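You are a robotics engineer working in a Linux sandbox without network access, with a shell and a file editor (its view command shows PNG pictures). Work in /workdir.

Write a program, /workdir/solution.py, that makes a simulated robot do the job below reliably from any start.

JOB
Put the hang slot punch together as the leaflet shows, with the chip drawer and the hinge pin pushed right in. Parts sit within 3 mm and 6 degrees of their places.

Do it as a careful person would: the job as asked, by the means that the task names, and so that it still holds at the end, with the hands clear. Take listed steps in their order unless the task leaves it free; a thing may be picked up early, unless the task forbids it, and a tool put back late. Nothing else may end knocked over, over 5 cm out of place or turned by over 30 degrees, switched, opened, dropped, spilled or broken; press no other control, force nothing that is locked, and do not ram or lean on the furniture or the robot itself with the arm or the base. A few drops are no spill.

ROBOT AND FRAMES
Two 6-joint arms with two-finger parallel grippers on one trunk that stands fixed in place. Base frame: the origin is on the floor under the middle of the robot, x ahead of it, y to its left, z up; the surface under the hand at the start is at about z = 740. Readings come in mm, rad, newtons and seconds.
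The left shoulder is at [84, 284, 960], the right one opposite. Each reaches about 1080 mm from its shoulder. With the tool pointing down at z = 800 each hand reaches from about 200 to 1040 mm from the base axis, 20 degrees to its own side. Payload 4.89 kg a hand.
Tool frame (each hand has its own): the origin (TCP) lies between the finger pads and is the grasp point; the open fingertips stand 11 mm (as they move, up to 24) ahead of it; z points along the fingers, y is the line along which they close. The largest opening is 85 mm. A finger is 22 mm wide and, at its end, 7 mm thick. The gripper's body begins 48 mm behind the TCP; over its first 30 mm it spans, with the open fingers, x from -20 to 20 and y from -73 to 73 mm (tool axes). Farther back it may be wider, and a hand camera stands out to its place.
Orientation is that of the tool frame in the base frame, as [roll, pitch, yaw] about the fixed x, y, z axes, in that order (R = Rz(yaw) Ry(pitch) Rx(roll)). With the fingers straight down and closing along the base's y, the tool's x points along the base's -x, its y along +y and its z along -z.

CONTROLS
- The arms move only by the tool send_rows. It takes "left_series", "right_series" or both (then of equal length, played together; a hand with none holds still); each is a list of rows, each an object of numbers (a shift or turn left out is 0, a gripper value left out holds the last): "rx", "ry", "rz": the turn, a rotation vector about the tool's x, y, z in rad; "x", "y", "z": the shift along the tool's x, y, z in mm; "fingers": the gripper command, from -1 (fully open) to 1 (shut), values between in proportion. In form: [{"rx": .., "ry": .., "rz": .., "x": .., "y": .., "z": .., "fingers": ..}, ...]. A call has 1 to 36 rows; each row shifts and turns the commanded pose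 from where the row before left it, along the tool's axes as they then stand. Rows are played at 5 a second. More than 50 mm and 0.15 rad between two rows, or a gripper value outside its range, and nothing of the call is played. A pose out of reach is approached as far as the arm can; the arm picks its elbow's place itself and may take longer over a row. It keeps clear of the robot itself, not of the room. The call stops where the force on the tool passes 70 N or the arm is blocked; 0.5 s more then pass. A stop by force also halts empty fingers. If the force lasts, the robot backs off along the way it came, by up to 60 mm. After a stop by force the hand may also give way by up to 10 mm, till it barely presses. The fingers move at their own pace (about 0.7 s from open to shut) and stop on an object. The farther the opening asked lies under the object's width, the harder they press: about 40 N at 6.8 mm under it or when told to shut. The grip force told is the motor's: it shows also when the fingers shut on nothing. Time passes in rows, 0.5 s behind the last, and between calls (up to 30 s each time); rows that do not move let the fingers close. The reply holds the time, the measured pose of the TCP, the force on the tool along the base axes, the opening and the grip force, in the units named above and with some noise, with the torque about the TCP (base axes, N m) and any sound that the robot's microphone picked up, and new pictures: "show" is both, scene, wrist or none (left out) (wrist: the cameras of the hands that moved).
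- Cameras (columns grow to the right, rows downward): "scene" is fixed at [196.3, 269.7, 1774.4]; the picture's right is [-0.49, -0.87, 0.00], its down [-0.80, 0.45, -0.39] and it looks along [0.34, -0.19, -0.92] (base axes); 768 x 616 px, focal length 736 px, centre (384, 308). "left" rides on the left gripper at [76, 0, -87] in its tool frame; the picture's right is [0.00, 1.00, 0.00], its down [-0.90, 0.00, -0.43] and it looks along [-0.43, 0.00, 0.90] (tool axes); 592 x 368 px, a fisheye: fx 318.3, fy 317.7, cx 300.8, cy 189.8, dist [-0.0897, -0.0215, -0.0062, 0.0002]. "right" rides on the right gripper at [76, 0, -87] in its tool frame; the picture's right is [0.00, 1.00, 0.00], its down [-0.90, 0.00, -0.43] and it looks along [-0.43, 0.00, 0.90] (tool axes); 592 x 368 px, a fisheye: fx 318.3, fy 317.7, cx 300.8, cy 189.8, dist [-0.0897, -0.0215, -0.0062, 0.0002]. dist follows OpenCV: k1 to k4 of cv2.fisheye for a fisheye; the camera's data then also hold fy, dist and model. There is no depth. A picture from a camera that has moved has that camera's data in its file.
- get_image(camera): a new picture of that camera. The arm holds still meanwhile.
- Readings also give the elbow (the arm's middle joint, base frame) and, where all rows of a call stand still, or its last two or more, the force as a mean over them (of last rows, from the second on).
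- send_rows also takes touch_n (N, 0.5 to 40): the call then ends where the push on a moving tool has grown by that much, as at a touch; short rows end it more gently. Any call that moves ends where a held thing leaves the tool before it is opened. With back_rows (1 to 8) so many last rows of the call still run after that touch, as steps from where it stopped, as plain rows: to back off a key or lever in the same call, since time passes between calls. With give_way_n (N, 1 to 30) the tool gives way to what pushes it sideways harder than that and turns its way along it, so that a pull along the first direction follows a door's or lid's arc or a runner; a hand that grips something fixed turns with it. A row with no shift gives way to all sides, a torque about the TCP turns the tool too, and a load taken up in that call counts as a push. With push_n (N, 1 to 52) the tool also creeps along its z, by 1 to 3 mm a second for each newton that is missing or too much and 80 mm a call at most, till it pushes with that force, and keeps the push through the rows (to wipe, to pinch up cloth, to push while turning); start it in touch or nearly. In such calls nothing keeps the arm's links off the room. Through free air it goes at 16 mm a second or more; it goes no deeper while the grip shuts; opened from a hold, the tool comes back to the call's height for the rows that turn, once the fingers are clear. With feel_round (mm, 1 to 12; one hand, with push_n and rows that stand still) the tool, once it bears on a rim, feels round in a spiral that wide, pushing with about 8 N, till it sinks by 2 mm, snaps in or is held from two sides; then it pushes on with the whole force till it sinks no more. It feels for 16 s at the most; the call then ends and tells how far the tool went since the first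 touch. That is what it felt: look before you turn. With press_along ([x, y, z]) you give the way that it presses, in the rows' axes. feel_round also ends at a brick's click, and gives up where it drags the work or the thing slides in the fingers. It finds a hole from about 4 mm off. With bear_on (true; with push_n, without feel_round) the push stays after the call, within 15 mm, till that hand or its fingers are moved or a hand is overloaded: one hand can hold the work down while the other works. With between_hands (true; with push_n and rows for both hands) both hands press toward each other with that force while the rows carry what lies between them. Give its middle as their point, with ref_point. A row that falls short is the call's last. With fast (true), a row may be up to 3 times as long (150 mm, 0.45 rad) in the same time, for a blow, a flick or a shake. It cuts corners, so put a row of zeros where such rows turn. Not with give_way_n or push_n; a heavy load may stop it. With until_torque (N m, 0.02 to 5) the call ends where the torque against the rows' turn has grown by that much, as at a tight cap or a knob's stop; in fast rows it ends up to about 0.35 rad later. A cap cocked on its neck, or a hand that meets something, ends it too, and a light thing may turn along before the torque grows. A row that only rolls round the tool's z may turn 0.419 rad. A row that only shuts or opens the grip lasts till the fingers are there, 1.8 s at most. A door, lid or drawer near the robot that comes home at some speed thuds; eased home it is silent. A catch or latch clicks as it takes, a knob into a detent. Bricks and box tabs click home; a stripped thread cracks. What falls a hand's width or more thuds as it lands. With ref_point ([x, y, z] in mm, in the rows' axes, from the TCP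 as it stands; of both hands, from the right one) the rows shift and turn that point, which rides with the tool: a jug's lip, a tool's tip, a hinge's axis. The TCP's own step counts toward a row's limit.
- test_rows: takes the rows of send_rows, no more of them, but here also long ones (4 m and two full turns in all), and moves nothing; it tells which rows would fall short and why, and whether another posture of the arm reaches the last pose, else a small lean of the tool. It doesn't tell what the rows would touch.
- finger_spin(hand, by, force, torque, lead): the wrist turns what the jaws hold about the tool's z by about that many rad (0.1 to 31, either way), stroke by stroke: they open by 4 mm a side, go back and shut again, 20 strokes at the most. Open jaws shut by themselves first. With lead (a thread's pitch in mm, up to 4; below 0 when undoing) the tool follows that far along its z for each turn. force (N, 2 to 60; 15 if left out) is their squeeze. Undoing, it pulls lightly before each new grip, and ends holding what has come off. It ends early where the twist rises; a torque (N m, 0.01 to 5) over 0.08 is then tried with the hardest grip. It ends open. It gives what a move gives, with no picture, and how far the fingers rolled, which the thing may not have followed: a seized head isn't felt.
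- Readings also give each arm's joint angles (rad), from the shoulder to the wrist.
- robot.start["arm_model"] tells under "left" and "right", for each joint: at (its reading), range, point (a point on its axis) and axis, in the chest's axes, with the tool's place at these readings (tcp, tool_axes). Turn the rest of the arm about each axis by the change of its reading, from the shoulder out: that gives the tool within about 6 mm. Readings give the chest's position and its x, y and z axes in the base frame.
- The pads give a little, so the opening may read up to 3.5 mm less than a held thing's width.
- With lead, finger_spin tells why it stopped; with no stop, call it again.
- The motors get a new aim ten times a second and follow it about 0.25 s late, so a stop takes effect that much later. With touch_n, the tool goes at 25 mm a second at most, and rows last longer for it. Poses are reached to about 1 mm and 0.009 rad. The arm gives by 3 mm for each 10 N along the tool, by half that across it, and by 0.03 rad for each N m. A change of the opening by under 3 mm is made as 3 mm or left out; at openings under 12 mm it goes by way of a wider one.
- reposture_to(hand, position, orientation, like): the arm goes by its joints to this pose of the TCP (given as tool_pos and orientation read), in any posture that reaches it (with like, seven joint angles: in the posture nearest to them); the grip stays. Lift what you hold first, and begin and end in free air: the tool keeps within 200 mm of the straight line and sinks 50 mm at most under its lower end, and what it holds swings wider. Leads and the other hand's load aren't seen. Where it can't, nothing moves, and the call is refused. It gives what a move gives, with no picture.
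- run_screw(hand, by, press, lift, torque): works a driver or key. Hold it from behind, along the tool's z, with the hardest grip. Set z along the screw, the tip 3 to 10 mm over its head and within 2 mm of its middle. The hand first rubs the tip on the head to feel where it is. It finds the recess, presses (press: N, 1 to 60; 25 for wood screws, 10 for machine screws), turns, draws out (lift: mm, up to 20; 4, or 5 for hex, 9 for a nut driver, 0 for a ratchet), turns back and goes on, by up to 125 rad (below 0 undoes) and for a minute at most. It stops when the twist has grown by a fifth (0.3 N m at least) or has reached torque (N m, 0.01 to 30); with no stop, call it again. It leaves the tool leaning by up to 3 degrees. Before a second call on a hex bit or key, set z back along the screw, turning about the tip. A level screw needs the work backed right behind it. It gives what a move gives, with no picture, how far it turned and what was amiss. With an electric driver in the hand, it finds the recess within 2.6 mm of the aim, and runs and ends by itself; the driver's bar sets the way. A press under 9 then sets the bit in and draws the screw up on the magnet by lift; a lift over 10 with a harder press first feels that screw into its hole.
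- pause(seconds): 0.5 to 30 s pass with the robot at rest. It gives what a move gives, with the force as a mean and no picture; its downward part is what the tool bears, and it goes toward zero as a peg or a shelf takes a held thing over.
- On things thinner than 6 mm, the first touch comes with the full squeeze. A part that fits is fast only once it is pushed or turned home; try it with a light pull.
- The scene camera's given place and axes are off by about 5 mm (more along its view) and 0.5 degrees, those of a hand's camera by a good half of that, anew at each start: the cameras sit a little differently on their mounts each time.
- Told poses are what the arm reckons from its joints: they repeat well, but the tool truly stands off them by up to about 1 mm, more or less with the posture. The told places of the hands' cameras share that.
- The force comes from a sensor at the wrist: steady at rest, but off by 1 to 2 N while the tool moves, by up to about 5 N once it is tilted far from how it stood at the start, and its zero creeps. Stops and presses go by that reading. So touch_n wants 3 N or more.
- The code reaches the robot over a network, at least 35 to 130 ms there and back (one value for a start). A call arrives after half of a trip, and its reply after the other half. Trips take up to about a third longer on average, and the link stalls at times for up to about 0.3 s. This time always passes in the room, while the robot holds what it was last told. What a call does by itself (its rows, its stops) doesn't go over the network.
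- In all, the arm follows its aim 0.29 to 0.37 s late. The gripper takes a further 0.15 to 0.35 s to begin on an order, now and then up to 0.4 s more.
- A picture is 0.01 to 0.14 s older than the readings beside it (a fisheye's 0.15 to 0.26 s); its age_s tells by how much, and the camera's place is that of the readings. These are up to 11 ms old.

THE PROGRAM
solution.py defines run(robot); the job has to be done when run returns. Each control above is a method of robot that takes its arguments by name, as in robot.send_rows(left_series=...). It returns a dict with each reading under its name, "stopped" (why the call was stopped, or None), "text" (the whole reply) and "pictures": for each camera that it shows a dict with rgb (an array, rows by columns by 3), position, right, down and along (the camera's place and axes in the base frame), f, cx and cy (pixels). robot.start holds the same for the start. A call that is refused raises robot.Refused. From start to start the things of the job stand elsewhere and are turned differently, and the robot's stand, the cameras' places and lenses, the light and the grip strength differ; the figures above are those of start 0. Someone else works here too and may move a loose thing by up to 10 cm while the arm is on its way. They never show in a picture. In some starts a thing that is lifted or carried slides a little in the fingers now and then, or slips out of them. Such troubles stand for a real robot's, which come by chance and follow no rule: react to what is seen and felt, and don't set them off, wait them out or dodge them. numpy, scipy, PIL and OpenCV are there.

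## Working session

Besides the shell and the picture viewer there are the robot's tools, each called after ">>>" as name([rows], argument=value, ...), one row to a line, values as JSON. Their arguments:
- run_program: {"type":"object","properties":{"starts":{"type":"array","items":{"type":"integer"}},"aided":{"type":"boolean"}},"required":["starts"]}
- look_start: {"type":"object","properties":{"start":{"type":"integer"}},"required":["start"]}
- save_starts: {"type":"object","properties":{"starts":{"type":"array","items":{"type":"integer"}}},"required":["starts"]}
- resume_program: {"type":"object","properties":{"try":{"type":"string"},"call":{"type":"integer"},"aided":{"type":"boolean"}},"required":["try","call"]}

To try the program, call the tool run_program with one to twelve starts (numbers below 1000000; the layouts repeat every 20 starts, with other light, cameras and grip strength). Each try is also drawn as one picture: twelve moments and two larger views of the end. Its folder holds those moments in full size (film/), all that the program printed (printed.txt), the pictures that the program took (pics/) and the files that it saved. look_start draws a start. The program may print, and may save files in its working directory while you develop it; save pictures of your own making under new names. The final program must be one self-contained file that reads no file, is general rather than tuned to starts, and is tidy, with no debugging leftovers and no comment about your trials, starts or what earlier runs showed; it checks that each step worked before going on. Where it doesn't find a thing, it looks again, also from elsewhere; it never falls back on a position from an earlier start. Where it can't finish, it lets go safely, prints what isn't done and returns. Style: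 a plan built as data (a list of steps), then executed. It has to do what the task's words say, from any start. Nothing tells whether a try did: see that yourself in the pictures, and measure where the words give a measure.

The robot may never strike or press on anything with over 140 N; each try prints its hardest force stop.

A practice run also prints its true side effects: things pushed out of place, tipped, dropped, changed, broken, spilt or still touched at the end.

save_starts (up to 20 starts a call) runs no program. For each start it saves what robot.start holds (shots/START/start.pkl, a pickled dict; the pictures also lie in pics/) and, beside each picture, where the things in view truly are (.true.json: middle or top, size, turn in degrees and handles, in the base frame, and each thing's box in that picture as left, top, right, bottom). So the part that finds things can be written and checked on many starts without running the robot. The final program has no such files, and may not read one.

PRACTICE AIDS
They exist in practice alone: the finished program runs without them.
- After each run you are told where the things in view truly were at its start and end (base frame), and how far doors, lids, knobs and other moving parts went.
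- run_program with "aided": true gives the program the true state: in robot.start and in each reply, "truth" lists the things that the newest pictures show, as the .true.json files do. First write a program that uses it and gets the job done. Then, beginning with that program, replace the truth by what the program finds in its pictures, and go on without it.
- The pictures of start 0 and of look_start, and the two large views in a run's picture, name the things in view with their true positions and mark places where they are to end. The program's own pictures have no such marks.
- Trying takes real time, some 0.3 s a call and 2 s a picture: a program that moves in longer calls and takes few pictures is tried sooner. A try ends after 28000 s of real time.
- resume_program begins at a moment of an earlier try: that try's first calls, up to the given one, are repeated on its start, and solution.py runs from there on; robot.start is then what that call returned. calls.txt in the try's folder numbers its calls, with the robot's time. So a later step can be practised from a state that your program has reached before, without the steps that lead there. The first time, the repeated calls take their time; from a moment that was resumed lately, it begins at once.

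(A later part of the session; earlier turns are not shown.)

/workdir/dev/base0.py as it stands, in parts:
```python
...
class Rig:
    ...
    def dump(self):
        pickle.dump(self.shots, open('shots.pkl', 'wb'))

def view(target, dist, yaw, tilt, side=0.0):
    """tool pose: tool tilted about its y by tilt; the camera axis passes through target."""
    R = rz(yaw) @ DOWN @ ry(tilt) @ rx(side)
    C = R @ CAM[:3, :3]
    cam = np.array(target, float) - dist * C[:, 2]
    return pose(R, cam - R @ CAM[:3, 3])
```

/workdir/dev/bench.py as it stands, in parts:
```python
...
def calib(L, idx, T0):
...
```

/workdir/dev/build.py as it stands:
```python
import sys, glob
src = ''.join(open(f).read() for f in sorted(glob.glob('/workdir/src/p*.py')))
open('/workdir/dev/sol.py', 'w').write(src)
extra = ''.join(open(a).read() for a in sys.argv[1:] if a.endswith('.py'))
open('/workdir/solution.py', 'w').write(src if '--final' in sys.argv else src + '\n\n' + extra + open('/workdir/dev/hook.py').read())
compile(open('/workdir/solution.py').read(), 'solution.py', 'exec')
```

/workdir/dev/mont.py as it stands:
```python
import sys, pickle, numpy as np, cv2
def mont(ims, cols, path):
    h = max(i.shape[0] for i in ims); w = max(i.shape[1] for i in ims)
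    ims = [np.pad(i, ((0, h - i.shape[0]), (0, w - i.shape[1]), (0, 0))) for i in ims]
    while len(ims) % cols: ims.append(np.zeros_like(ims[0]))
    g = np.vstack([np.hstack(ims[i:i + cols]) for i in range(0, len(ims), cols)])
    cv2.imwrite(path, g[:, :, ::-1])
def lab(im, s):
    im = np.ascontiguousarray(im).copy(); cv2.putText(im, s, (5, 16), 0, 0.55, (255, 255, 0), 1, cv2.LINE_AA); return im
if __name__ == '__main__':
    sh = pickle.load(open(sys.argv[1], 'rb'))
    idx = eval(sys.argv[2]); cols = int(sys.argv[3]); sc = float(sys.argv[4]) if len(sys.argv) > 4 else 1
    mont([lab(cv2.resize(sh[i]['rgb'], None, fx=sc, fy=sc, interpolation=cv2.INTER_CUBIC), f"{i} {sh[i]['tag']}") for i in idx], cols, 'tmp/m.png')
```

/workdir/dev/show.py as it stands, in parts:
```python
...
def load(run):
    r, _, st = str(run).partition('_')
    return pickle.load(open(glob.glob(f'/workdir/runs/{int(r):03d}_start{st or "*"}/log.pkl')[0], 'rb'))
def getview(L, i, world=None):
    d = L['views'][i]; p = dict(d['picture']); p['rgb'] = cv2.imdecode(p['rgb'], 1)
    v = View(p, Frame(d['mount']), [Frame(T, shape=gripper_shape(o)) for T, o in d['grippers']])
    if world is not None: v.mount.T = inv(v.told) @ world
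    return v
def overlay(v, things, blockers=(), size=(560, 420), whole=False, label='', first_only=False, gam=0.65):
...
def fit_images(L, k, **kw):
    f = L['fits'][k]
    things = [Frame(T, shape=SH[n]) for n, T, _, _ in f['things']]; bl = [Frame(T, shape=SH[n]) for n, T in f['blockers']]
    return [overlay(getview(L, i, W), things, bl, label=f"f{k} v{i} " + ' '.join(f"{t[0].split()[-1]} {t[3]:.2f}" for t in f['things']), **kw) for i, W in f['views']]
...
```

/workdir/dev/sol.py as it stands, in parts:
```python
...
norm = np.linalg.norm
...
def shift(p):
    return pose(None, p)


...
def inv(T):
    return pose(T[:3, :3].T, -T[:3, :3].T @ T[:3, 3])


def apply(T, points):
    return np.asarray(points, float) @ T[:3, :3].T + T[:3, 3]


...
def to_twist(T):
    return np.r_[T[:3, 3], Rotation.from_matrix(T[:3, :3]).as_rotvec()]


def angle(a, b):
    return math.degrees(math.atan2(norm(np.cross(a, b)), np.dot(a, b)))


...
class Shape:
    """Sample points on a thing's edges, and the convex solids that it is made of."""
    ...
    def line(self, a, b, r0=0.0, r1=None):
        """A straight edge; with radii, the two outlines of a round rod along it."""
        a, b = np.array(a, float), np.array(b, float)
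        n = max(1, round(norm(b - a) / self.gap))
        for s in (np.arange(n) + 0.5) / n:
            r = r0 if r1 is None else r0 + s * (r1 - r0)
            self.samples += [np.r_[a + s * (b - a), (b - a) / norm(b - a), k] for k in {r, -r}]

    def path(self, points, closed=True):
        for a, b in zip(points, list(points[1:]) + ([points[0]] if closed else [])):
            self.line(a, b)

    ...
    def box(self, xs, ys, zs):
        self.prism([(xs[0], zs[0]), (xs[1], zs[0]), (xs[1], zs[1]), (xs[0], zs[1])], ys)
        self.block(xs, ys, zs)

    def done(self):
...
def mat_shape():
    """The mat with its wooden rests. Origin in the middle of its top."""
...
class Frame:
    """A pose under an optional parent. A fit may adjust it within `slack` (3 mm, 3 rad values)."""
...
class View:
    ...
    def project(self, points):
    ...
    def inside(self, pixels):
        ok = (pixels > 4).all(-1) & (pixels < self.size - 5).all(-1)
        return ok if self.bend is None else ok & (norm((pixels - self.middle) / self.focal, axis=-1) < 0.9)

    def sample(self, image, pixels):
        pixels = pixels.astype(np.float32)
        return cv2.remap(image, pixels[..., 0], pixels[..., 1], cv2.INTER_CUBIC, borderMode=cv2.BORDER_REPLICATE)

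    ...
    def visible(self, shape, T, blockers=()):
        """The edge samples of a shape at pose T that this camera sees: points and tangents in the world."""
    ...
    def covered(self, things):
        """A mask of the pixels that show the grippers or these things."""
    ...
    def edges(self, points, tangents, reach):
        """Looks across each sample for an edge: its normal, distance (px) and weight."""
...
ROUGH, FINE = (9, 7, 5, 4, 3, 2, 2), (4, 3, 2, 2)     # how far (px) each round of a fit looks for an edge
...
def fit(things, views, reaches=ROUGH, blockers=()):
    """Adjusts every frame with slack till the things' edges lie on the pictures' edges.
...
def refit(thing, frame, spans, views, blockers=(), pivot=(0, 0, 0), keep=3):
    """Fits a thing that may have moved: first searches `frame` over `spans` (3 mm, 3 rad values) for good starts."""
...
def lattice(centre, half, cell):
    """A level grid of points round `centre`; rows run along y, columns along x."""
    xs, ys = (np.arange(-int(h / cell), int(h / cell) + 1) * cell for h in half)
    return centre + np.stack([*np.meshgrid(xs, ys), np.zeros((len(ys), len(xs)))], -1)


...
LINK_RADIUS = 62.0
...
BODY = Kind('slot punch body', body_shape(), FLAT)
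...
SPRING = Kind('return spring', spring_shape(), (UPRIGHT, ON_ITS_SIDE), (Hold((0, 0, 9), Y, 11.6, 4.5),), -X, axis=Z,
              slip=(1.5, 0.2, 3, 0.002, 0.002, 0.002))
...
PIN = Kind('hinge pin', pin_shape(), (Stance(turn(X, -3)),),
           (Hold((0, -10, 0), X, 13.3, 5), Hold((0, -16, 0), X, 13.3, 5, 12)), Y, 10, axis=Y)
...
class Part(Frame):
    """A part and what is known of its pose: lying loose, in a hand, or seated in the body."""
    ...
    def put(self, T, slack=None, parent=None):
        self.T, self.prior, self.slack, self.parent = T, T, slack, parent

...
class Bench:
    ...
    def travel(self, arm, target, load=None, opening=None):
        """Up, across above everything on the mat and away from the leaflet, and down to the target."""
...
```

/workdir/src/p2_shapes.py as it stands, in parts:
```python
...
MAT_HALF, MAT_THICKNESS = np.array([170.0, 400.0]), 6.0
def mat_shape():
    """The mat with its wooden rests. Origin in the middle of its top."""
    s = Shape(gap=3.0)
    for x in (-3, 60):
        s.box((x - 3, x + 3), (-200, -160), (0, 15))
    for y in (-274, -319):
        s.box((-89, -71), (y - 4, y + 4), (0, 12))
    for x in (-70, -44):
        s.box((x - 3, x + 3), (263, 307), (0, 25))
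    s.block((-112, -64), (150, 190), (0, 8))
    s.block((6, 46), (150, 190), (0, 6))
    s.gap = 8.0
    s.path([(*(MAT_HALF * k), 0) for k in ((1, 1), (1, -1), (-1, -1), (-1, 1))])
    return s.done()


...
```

View /workdir/runs/009_start0/film.png

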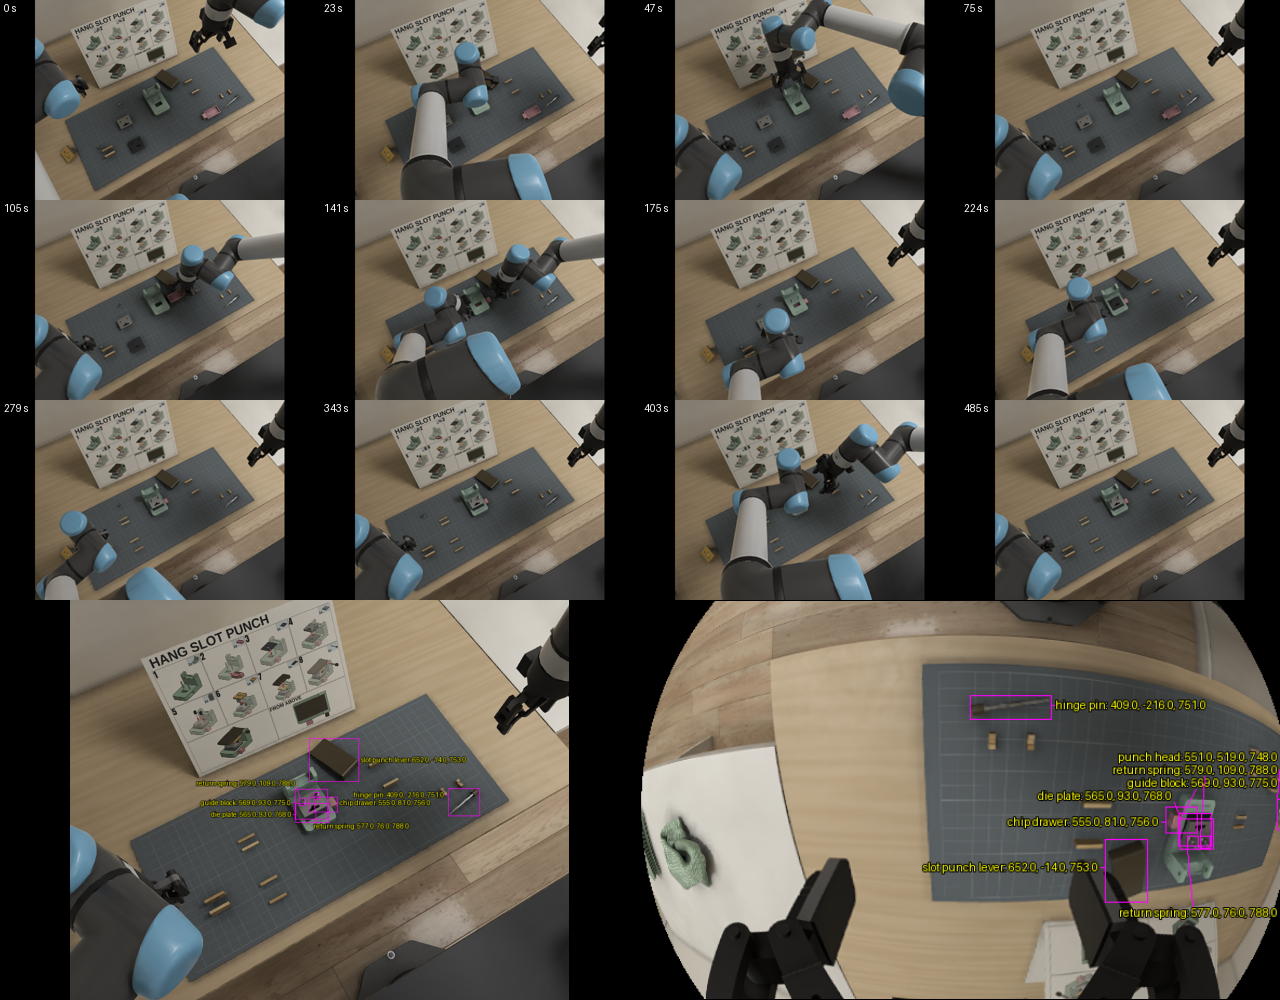

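```bash
cd /workdir && python3 - <<'E'
import sys; sys.path.insert(0,'/workdir/dev')
from show import *
L=load('9_1'); f=L['fits'][151]
mat=Frame(shift((482,-16,746)),shape=mat_shape()); pin=Frame(f['things'][0][1],shape=PIN.shape)
ims=[overlay(getview(L,i,W),[pin,mat],whole=True,size=(800,500),label=f'v{i}') for i,W in f['views']]
L=load('9_2')
ks=[k for k,f in enumerate(L['fits']) if len(f['things'])==2 and 'spring' in f['things'][0][0]]
for k in ks:
    f=L['fits'][k]; print(k,apply(f['things'][0][1],SPRING.shape.centre).round(1),[t['centre'] for t in L['views'][f['views'][0][0]]['truth'] if 'spring' in t['name']][:1])
ims+=fit_images(L,ks[2],size=(800,500),first_only=True)[:1]
mont(ims,2,'tmp/m.png')
E
sed -n 37,66p runs/009_start2/printed.txt | cut -c1-150
```

```text
66 [475.8 -24.6 815.4] [[478.0, -24.0, 822.0]]
69 [478.  -26.1 821. ] [[481.0, -26.0, 821.0]]
72 [475.5 -27.3 816.3] [[479.0, -27.0, 814.0]]
75 [478.5 -25.5 815.5] [[483.0, -26.0, 812.0]]
78 [479.3 -25.7 814. ] [[483.0, -26.0, 811.0]]
81 [476.7 -26.2 814.1] [[481.0, -26.0, 811.0]]
84 [477.6 -25.  815.4] [[482.0, -25.0, 812.0]]
87 [477.4 -27.1 814.8] [[482.0, -27.0, 811.0]]
89 [477.9 -25.7 787.9] [[485.0, -26.0, 788.0]]
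101 [477.    8.5 820. ] [[485.0, -26.0, 788.0]]
103 [478.4   8.5 787.8] [[485.0, -26.0, 788.0]]
  inspect guide block [0.71 0.73] [ 0.156 -0.02  -0.45   0.002 -0.005 -0.008] [0.69 0.67] [474.745  -9.136 745.7     0.001  -0.002  -0.004]
== return spring 249.2
found return spring [284.7 254.4 753.8] [-0.  0.  1.] 0 [0.63 0.6 ] [0.6 0.4]
pick left [288.2 255.3 774.2] [-0.    0.21  0.  ] 0 (0, 0, 9) 25.6 moved [-0.6  0.9 -0. ] [0.62 0.58 0.74]
grip 10.7 42.8 [-0.1 -0.4 -0.3] [0.505 0.    0.522 0.    0.001 0.   ]
  measure [0.49 0.23] slip [ 1.658 -0.044  5.948 -0.     0.002 -0.   ] body [0.82 0.66] [474.889  -8.847 745.955  -0.     -0.002  -0.003]
  off [ 1.92  -1.306 -0.667 -0.002 -0.002 -0.011] left [ 0.172 -0.108  0.369  0.002  0.002  0.011]
  gap 16.8 force [0.2 0.1 0.7] [-0.1  0.1  0.7] True
  measure [0.49 0.01] slip [ 1.255  0.03  -6.202  0.    -0.001  0.   ] body [0.77 0.6 ] [474.792  -8.841 745.543   0.001  -0.001  -0.003]
  off [-0.287  0.234 -6.625 -0.001 -0.001 -0.011] left [ 0.487 -0.141 -0.276  0.001  0.001  0.011]
  gap 23.4 force [-0.2  0.   0.6] [-0.3  0.1  0.7] True
  measure [0.47 0.34] slip [ 1.45   0.007 -2.271  0.    -0.     0.   ] body [0.81 0.69] [475.039  -8.885 745.737  -0.     -0.002  -0.003]
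  off [ 3.344  1.415 -1.744 -0.002 -0.001  0.007] left [ 0.238  0.42  -0.06   0.002  0.001 -0.007]
  measure [0.52 0.61] slip [ 0.796 -0.027 -0.832 -0.     0.    -0.   ] body [0.82 0.69] [474.944  -8.927 745.863  -0.001  -0.002  -0.004]
  off [ 0.233 -0.378 -0.774 -0.003 -0.002  0.007] left [ 0.469  0.282 -0.226  0.003  0.002 -0.007]
  gap 26.6 force [0.2 0.  0.4] [-0.3  0.1  0.8] True
  measure [0.5  0.51] slip [-0.213 -0.027  0.307 -0.    -0.    -0.   ] body [0.83 0.72] [474.793  -9.039 745.709  -0.001  -0.001  -0.003]
  off [-2.638 -0.26   0.494 -0.003 -0.003  0.007] left [-0.16  -0.168 -0.498  0.003  0.003 -0.007]
  gap 26.4 force [0.5 0.  1. ] [-0.3  0.1  1. ] True
  measure [0.49 0.68] slip [ 0.029  0.019 -0.099  0.     0.     0.   ] body [0.81 0.7 ] [474.669  -8.812 745.927  -0.     -0.002  -0.003]
  off [ 0.759  1.398  0.593 -0.002 -0.004  0.007] left [ 0.223 -0.188 -0.695  0.002  0.004 -0.007]
  gap 26.1 force [0.1 0.2 0.7] [-0.2  0.3  0.7] True
  measure [0.44 0.57] slip [ 0.167 -0.013 -0.426 -0.     0.    -0.   ] body [0.83 0.69] [474.791  -8.965 745.862  -0.001  -0.002  -0.003]
  off [ 0.058 -1.916 -0.69  -0.002 -0.002  0.007] left [ 0.362  0.117 -0.107  0.002  0.002 -0.007]
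  gap 26.7 force [1.  0.7 0.8] [0.  0.1 0.7] True
  measure [0.51 0.56] slip [ 0.006  0.004 -0.117 -0.     0.    -0.   ] body [0.83 0.71] [475.047  -9.066 745.828  -0.001  -0.002  -0.003]
  off [ 2.527  1.104 -0.156 -0.002 -0.004  0.007] left [ 0.511 -0.275 -0.061  0.002  0.002 -0.007]
  gap 4.1 force [ 0.8 -0.5  1.2] [-0.1  0.1  0.8] True
  inspect return spring [0.26 0.15] [ 0.991  0.595  0.275  0.042 -0.074 -0.   ] [0.76 0.69] [474.689  -8.925 745.866   0.     -0.003  -0.004]
== return spring 340.8
```

View /workdir/tmp/m.png

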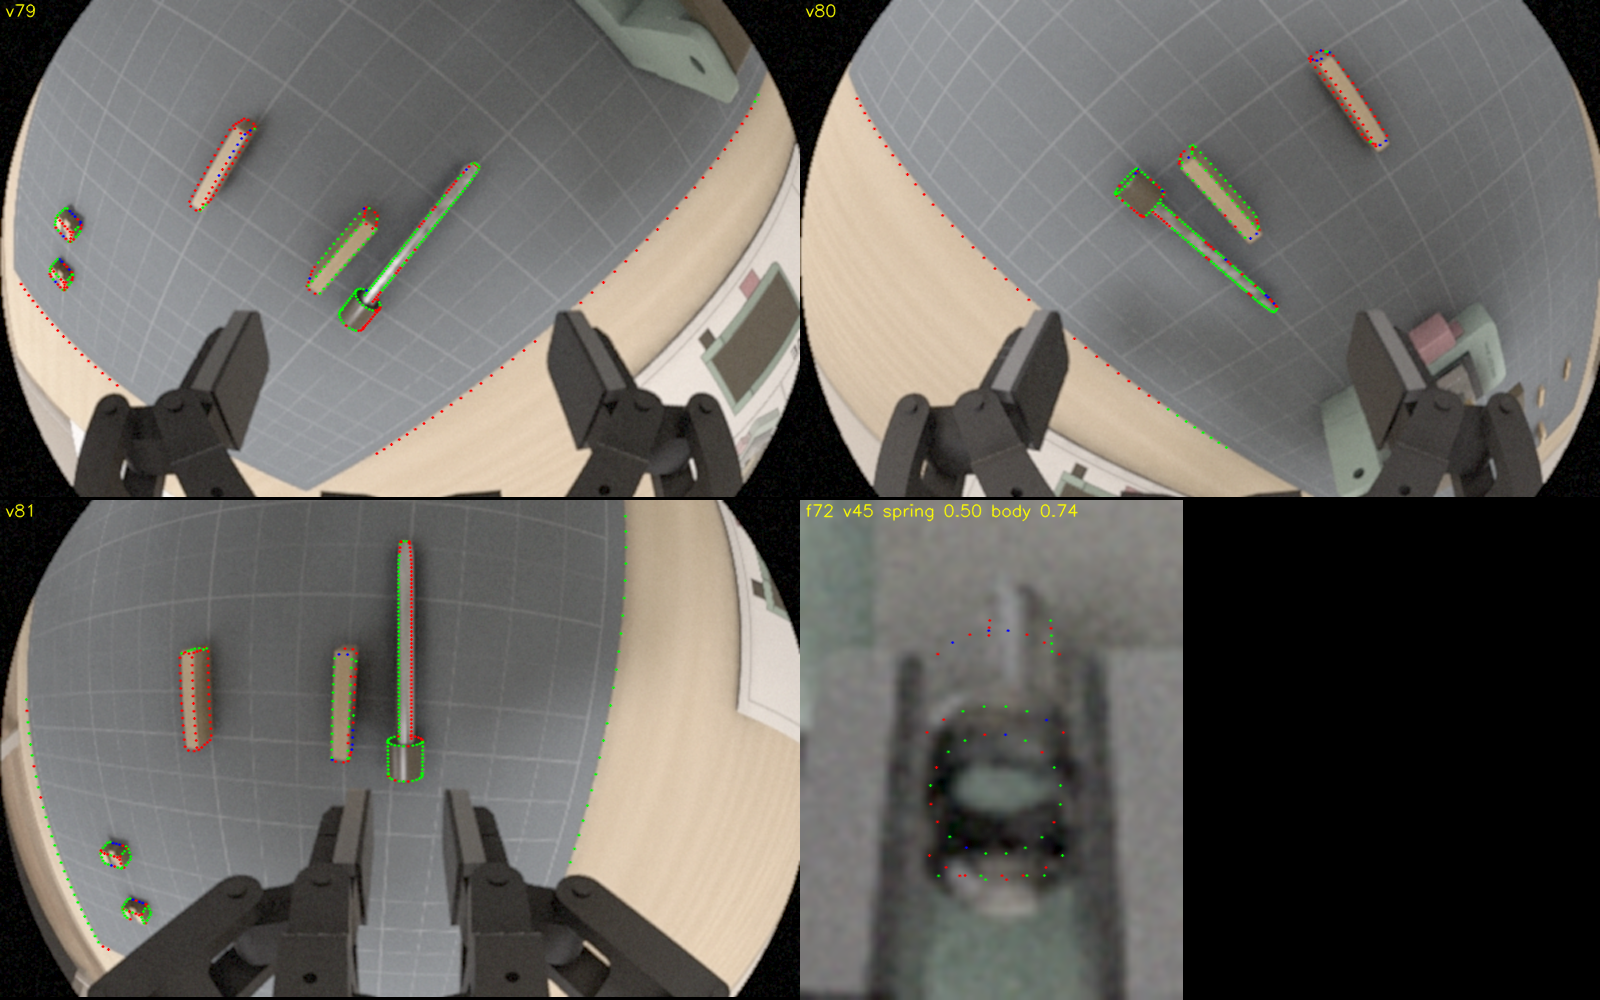

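```bash
cd /workdir
cat > dev/data.py <<'E'
import sys; sys.path.insert(0,'/workdir/dev')
from show import *
from bench import calib
import os
def survey_data(run):
    """scene view, 6 survey views, truth, mat frame, body part"""
    L=load(run); r=int(run.split('_')[0])
    if r==8:
        idx=(5,6,7,18,19,20); cal=((1,2,3,4),(14,15,16,17))
    else:
        idx=(5,6,7,12,13,14); cal=((1,2,3,4),(8,9,10,11))
    truth={}
    for i in (0,)+idx[:3 if r==8 else 6]:
        for t in L['views'][i]['truth']: truth[t['name'],tuple(t['centre'])]=t
    T=[t for t in truth.values()]
    m=[np.array(t['centre']) for t in T if 'mat' in t['name']][0]; m[2]=746
    fn=f'/workdir/tmp/mounts_{run}.pkl'
    if not os.path.exists(fn):
        pickle.dump([calib(L,c,shift(m+(42,0,0)))[0].T for c in cal],open(fn,'wb'))
    ms=pickle.load(open(fn,'rb'))
    views=[getview(L,i) for i in idx]
    for k,v in enumerate(views): v.mount.T=ms[k//3]
    body=Part(BODY); body.put(shift(m+(42,0,0)))
    return getview(L,0),views,T,Frame(shift(m),shape=mat_shape()),body
RUNS=['8_0','8_6','8_10','8_11','9_0','9_1','9_2','9_11']
E
cat > tmp/t12.py <<'E'
from sys import path; path.insert(0,'/workdir/dev')
from data import *
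boxes=[((-6,0),(-200,-160),15),((57,63),(-200,-160),15),((-89,-71),(-278,-270),12),((-89,-71),(-323,-315),12),((-73,-67),(263,307),25),((-47,-41),(263,307),25),((-112,-106),(150,190),8),((-70,-64),(150,190),8),((6,12),(150,190),6),((40,46),(150,190),6)]
# orthos of rests at their top height
ims=[]
for run,vi,cs in (('9_1',81,[(-3,-180,15),(60,-180,15),(-80,-296,12)]),('9_2',None,[(-57,285,25),(-88,170,8),(26,170,6),(-80,-296,12),(-3,-180,15),(60,-180,15)])):
    L=load(run); m=[np.array(t['centre']) for t in L['views'][0]['truth'] if 'mat' in t['name']][0]; m[2]=746
    for c in cs:
        c=m+c; best=[]
        for i,d in enumerate(L['views']):
            if i<30 or 'dist' not in d['picture']: continue
            e=np.array(d['picture']['position']); a=angle(c-e,d['picture']['along'])
            if a<38: best.append((norm(e-c)*(1+angle(c-e,-Z)/60),i))
        i=min(best)[1]; v=getview(L,i)
        g=lattice(c,(40,40),0.2); im=v.sample(v.rgb,v.project(g)).copy()
        for k in range(-40,41,10):
            cv2.line(im,(200+5*k,0),(200+5*k,400),(255,255,0) if k else (255,0,0),1); cv2.line(im,(0,200+5*k),(400,200+5*k),(255,255,0) if k else (255,0,0),1)
        ims.append(lab(im,f'{run} v{i} {(c-m).round()}'))
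mont(ims,4,'tmp/m.png')
E
python3 tmp/t12.py
```

```text
Traceback (most recent call last):
  File "/workdir/tmp/t12.py", line 7, in <module>
    L=load(run); m=[np.array(t['centre']) for t in L['views'][0]['truth'] if 'mat' in t['name']][0]; m[2]=746
                   ~~~~~~~~~~~~~~~~~~~~~~~~~~~~~~~~~~~~~~~~~~~~~~~~~~~~~~~~~~~~~~~~~~~~~~~~~~~~~^^^
IndexError: list index out of range
```

View /workdir/tmp/m.png

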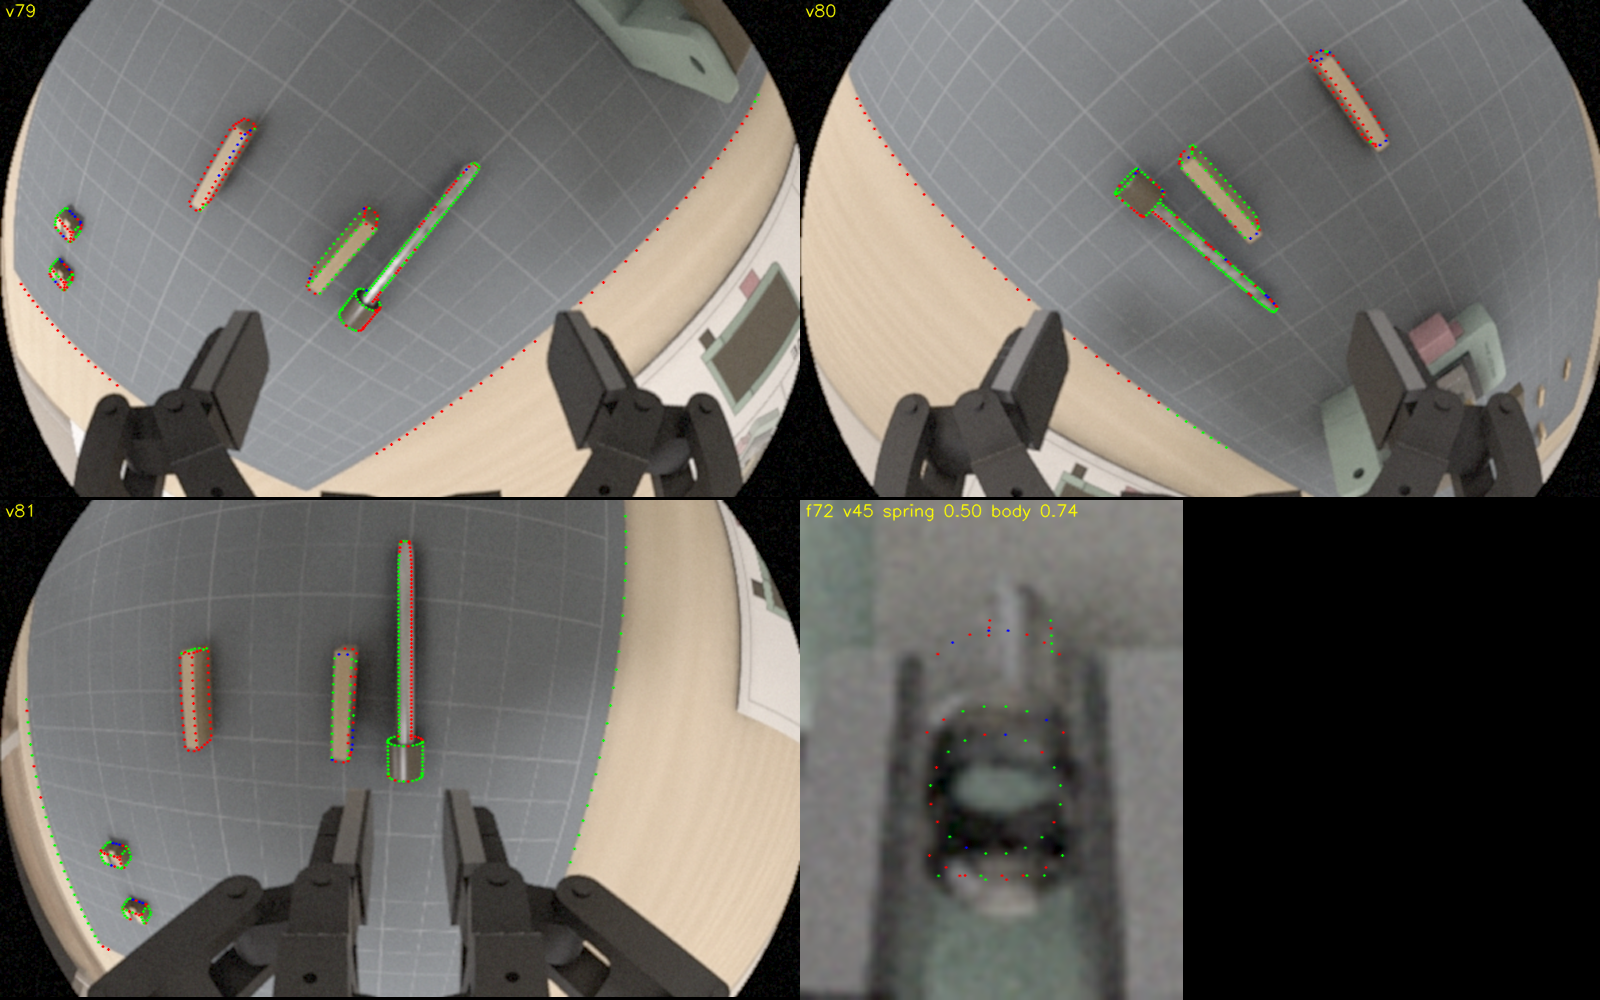

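```bash
cd /workdir && cat >> dev/data.py <<'E'
import json
def layout(start):
    T={}
    for f in sorted(glob.glob(f'/workdir/shots/{start%20}/**/*.true.json',recursive=True)):
        d=json.load(open(f)); d=d if isinstance(d,list) else d.get('things',d)
        for t in d: T[t['name'],tuple(t['centre'])]=t
    return list(T.values())
def mat_of(run):
    m=[np.array(t['centre']) for t in layout(int(run.split('_')[1])) if 'mat' in t['name']][0]; m[2]=746; return m
E
sed -i "s/    m=\[np.array(t\['centre'\]) for t in T if 'mat' in t\['name'\]\]\[0\]; m\[2\]=746/    m=mat_of(run); T=layout(int(run.split('_')[1]))/" dev/data.py
cat > tmp/t12.py <<'E'
from sys import path; path.insert(0,'/workdir/dev')
from data import *
from scipy.optimize import minimize
boxes=[(-6,0,-200,-160,15),(57,63,-200,-160,15),(-89,-71,-278,-270,12),(-89,-71,-323,-315,12),(-73,-67,263,307,25),(-47,-41,263,307,25),(-112,-106,150,190,8),(-70,-64,150,190,8),(6,12,150,190,6),(40,46,150,190,6)]
D=[(load(r),mat_of(r)) for r in ('9_1','9_2','9_0')]
ims=[]
for b in boxes:
    V=[]
    for L,m in D:
        c=m+((b[0]+b[1])/2,(b[2]+b[3])/2,b[4]); best=[]
        for i,d in enumerate(L['views']):
            if i<36 and b[2]>0 or i<15 or 'dist' not in d['picture']: continue
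            e=np.array(d['picture']['position']); a=angle(c-e,d['picture']['along'])
            if a<42 and all(norm(e-o[2])>40 for o in best): best.append((norm(e-c),i,e))
        V+=[(getview(L,i),m) for _,i,_ in sorted(best,key=lambda o:o[0])[:3]]
    def shape(p):
        s=Shape(1.5); s.box(p[:2],p[2:4],(0,p[4])); return s.done()
    def score(p):
        s=shape(p); t=n=0
        for v,m in V:
            P,Tn=v.visible(s,shift(m),v.grippers)
            if len(P): _,o,w=v.edges(P,Tn,3); t+=w@np.exp(-o**2/1.5); n+=len(P)
        return t/max(n,1)
    p=np.array(b,float); s0=best=score(p)
    for step in (2,1,1,0.5):
        for e in list(np.eye(5))+[np.array((1,1,0,0,0.)),np.array((0,0,1,1,0.))]:
            for k in (-1,1):
                s=score(p+k*step*e)
                if s>best: best=s; p=p+k*step*e
    print(b,p,round(s0,2),round(best,2),len(V))
    v,m=V[0]; ims.append(overlay(v,[Frame(shift(m),shape=shape(p))],size=(300,300)))
mont(ims,5,'tmp/m.png')
E
python3 tmp/t12.py
```

```text
(-6, 0, -200, -160, 15) [  -5.5    1.  -199.  -159.5   14.5] 0.42 0.64 9
(57, 63, -200, -160, 15) [  57.    63.  -199.  -159.    14.5] 0.47 0.52 9
(-89, -71, -278, -270, 12) [ -89.5  -71.  -278.  -270.    12. ] 0.62 0.65 9
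(-89, -71, -323, -315, 12) [ -89.   -71.  -322.5 -314.5   12. ] 0.64 0.66 9
(-73, -67, 263, 307, 25) [-74.  -68.  263.  306.5  24.5] 0.28 0.76 9
(-47, -41, 263, 307, 25) [-48.  -42.  263.  307.   24.5] 0.32 0.76 9
(-112, -106, 150, 190, 8) [-112.  -106.   150.5  190.     7.5] 0.76 0.77 9
(-70, -64, 150, 190, 8) [-68.  -62.  150.5 190.    7. ] 0.38 0.69 9
(6, 12, 150, 190, 6) [ 14.   17.  148.  183.5   2.5] 0.08 0.17 9
(40, 46, 150, 190, 6) [ 42.  48. 150. 190.   6.] 0.25 0.69 9
```

View /workdir/tmp/m.png

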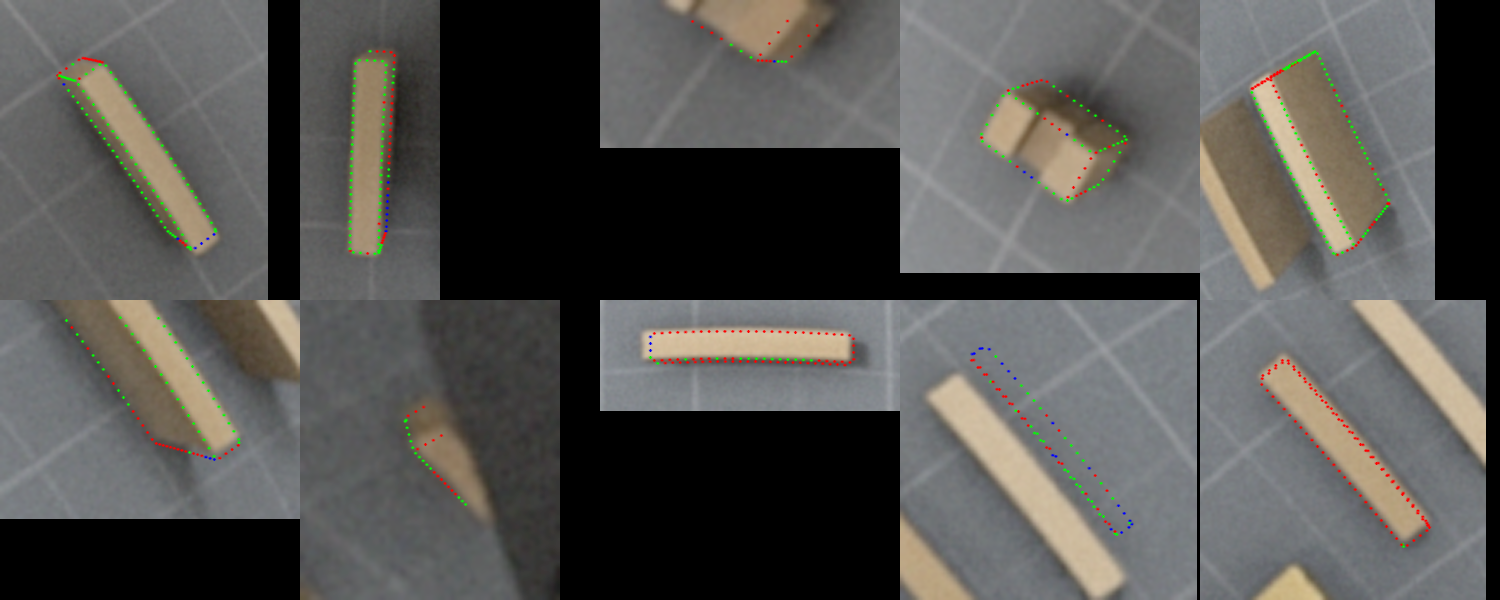

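```bash
cd /workdir && python3 - <<'E'
p='/workdir/src/p2_shapes.py'; s=open(p).read()
old=s[s.index("    for x in (-3, 60):"):s.index("    s.gap = 8.0")]
s=s.replace(old,'''    for xs, ys, top in (((-2.3, 60), (-199.5, -159.5), 14.7), ((-71, -45), (263, 307), 24.7),
                        ((-109, -65), (150, 190), 7.7), ((7, 45), (150, 190), 5.8)):
        for x in xs:
            s.box((x - 3, x + 3), ys, (0, top))
    for y in (-274, -318.7):
        s.box((-89, -71), (y - 4, y + 4), (0, 12))
''')
open(p,'w').write(s)
E
python3 dev/build.py dev/aided.py
cat > tmp/t13.py <<'E'
from sys import path; path.insert(0,'/workdir/dev')
from data import *
import time
CELL=2.0
def oddness(view, mat, known):
    grid=lattice(mat.T[:3,3],(215,560),CELL)
    xy=apply(inv(mat.T),grid)[...,:2]
    edge=(abs(xy)-MAT_HALF).max(-1)
    px=view.project(grid)
    seen=view.inside(px)&(view.sample(view.covered(known),px)==0)&(xy[...,0]>-200)&(xy[...,0]<190)
    if view.bend is not None: seen&=norm((px-view.middle)/view.focal,axis=-1)<0.8
    im=np.log(cv2.medianBlur(view.sample(view.soft,px),3)+8)
    res=np.zeros_like(im)
    for zone in (seen&(edge<-4),seen&(edge>7)):
        if zone.sum()<200: continue
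        d=np.where(zone[...,None],im-np.median(im[zone],0),0)
        w=zone*1.0; bg=np.zeros_like(d)
        for sig,tol in ((25,0.2),(12,0.1),(8,0.06)):
            w=(zone&(norm((d-bg)*1,axis=2)<tol*1.7)).astype(np.float32)
            bg=cv2.GaussianBlur(d*w[...,None],(0,0),sig)/(cv2.GaussianBlur(w,(0,0),sig)[...,None]+1e-3)
        res[zone]=(d-bg)[zone]
    grey=res.mean(2); odd=np.hypot(grey/0.08,norm(res-grey[...,None],axis=2)/0.035)
    return odd,seen,view.sample(view.rgb,px)
if __name__=='__main__':
  rows=[]
  for run in sys.argv[1:]:
    scene,views,T,mat,body=survey_data(run)
    refit(mat,mat,(1,1,0,0,0,0),views) if 0 else None
    scene.mount.slack=(6,6,8,.01,.01,.01); mat.slack=None; body.slack=None
    scene.shake.slack=None; fit([mat,body],[scene],(14,12,9)+ROUGH); print(run,to_twist(scene.mount.T).round(3),mat.score,body.score)
    for v in [scene]+views:
        t0=time.time(); odd,seen,rgb=oddness(v,mat,[mat,body])
        im=np.dstack([np.clip(odd*80,0,255)]*3).astype(np.uint8); im[odd>1,2]=0; im[~seen]=(40,0,40)
        if v is scene: rows.append(np.ascontiguousarray(rgb))
        rows.append(im)
  print(time.time()-t0)
  cv2.imwrite('tmp/m.png',np.vstack([np.hstack(rows[i:i+8]) for i in range(0,len(rows),8)])[...,::-1])
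E
python3 tmp/t13.py 9_0 9_1
```

```text
9_0 [-7.009  9.634 14.281  0.003 -0.001  0.007] 0.4628534549303501 0.8190840515197864
9_1 [-7.439  7.81   5.066  0.007  0.008  0.001] 0.6220707041208743 0.894914942595141
0.26523685455322266
```

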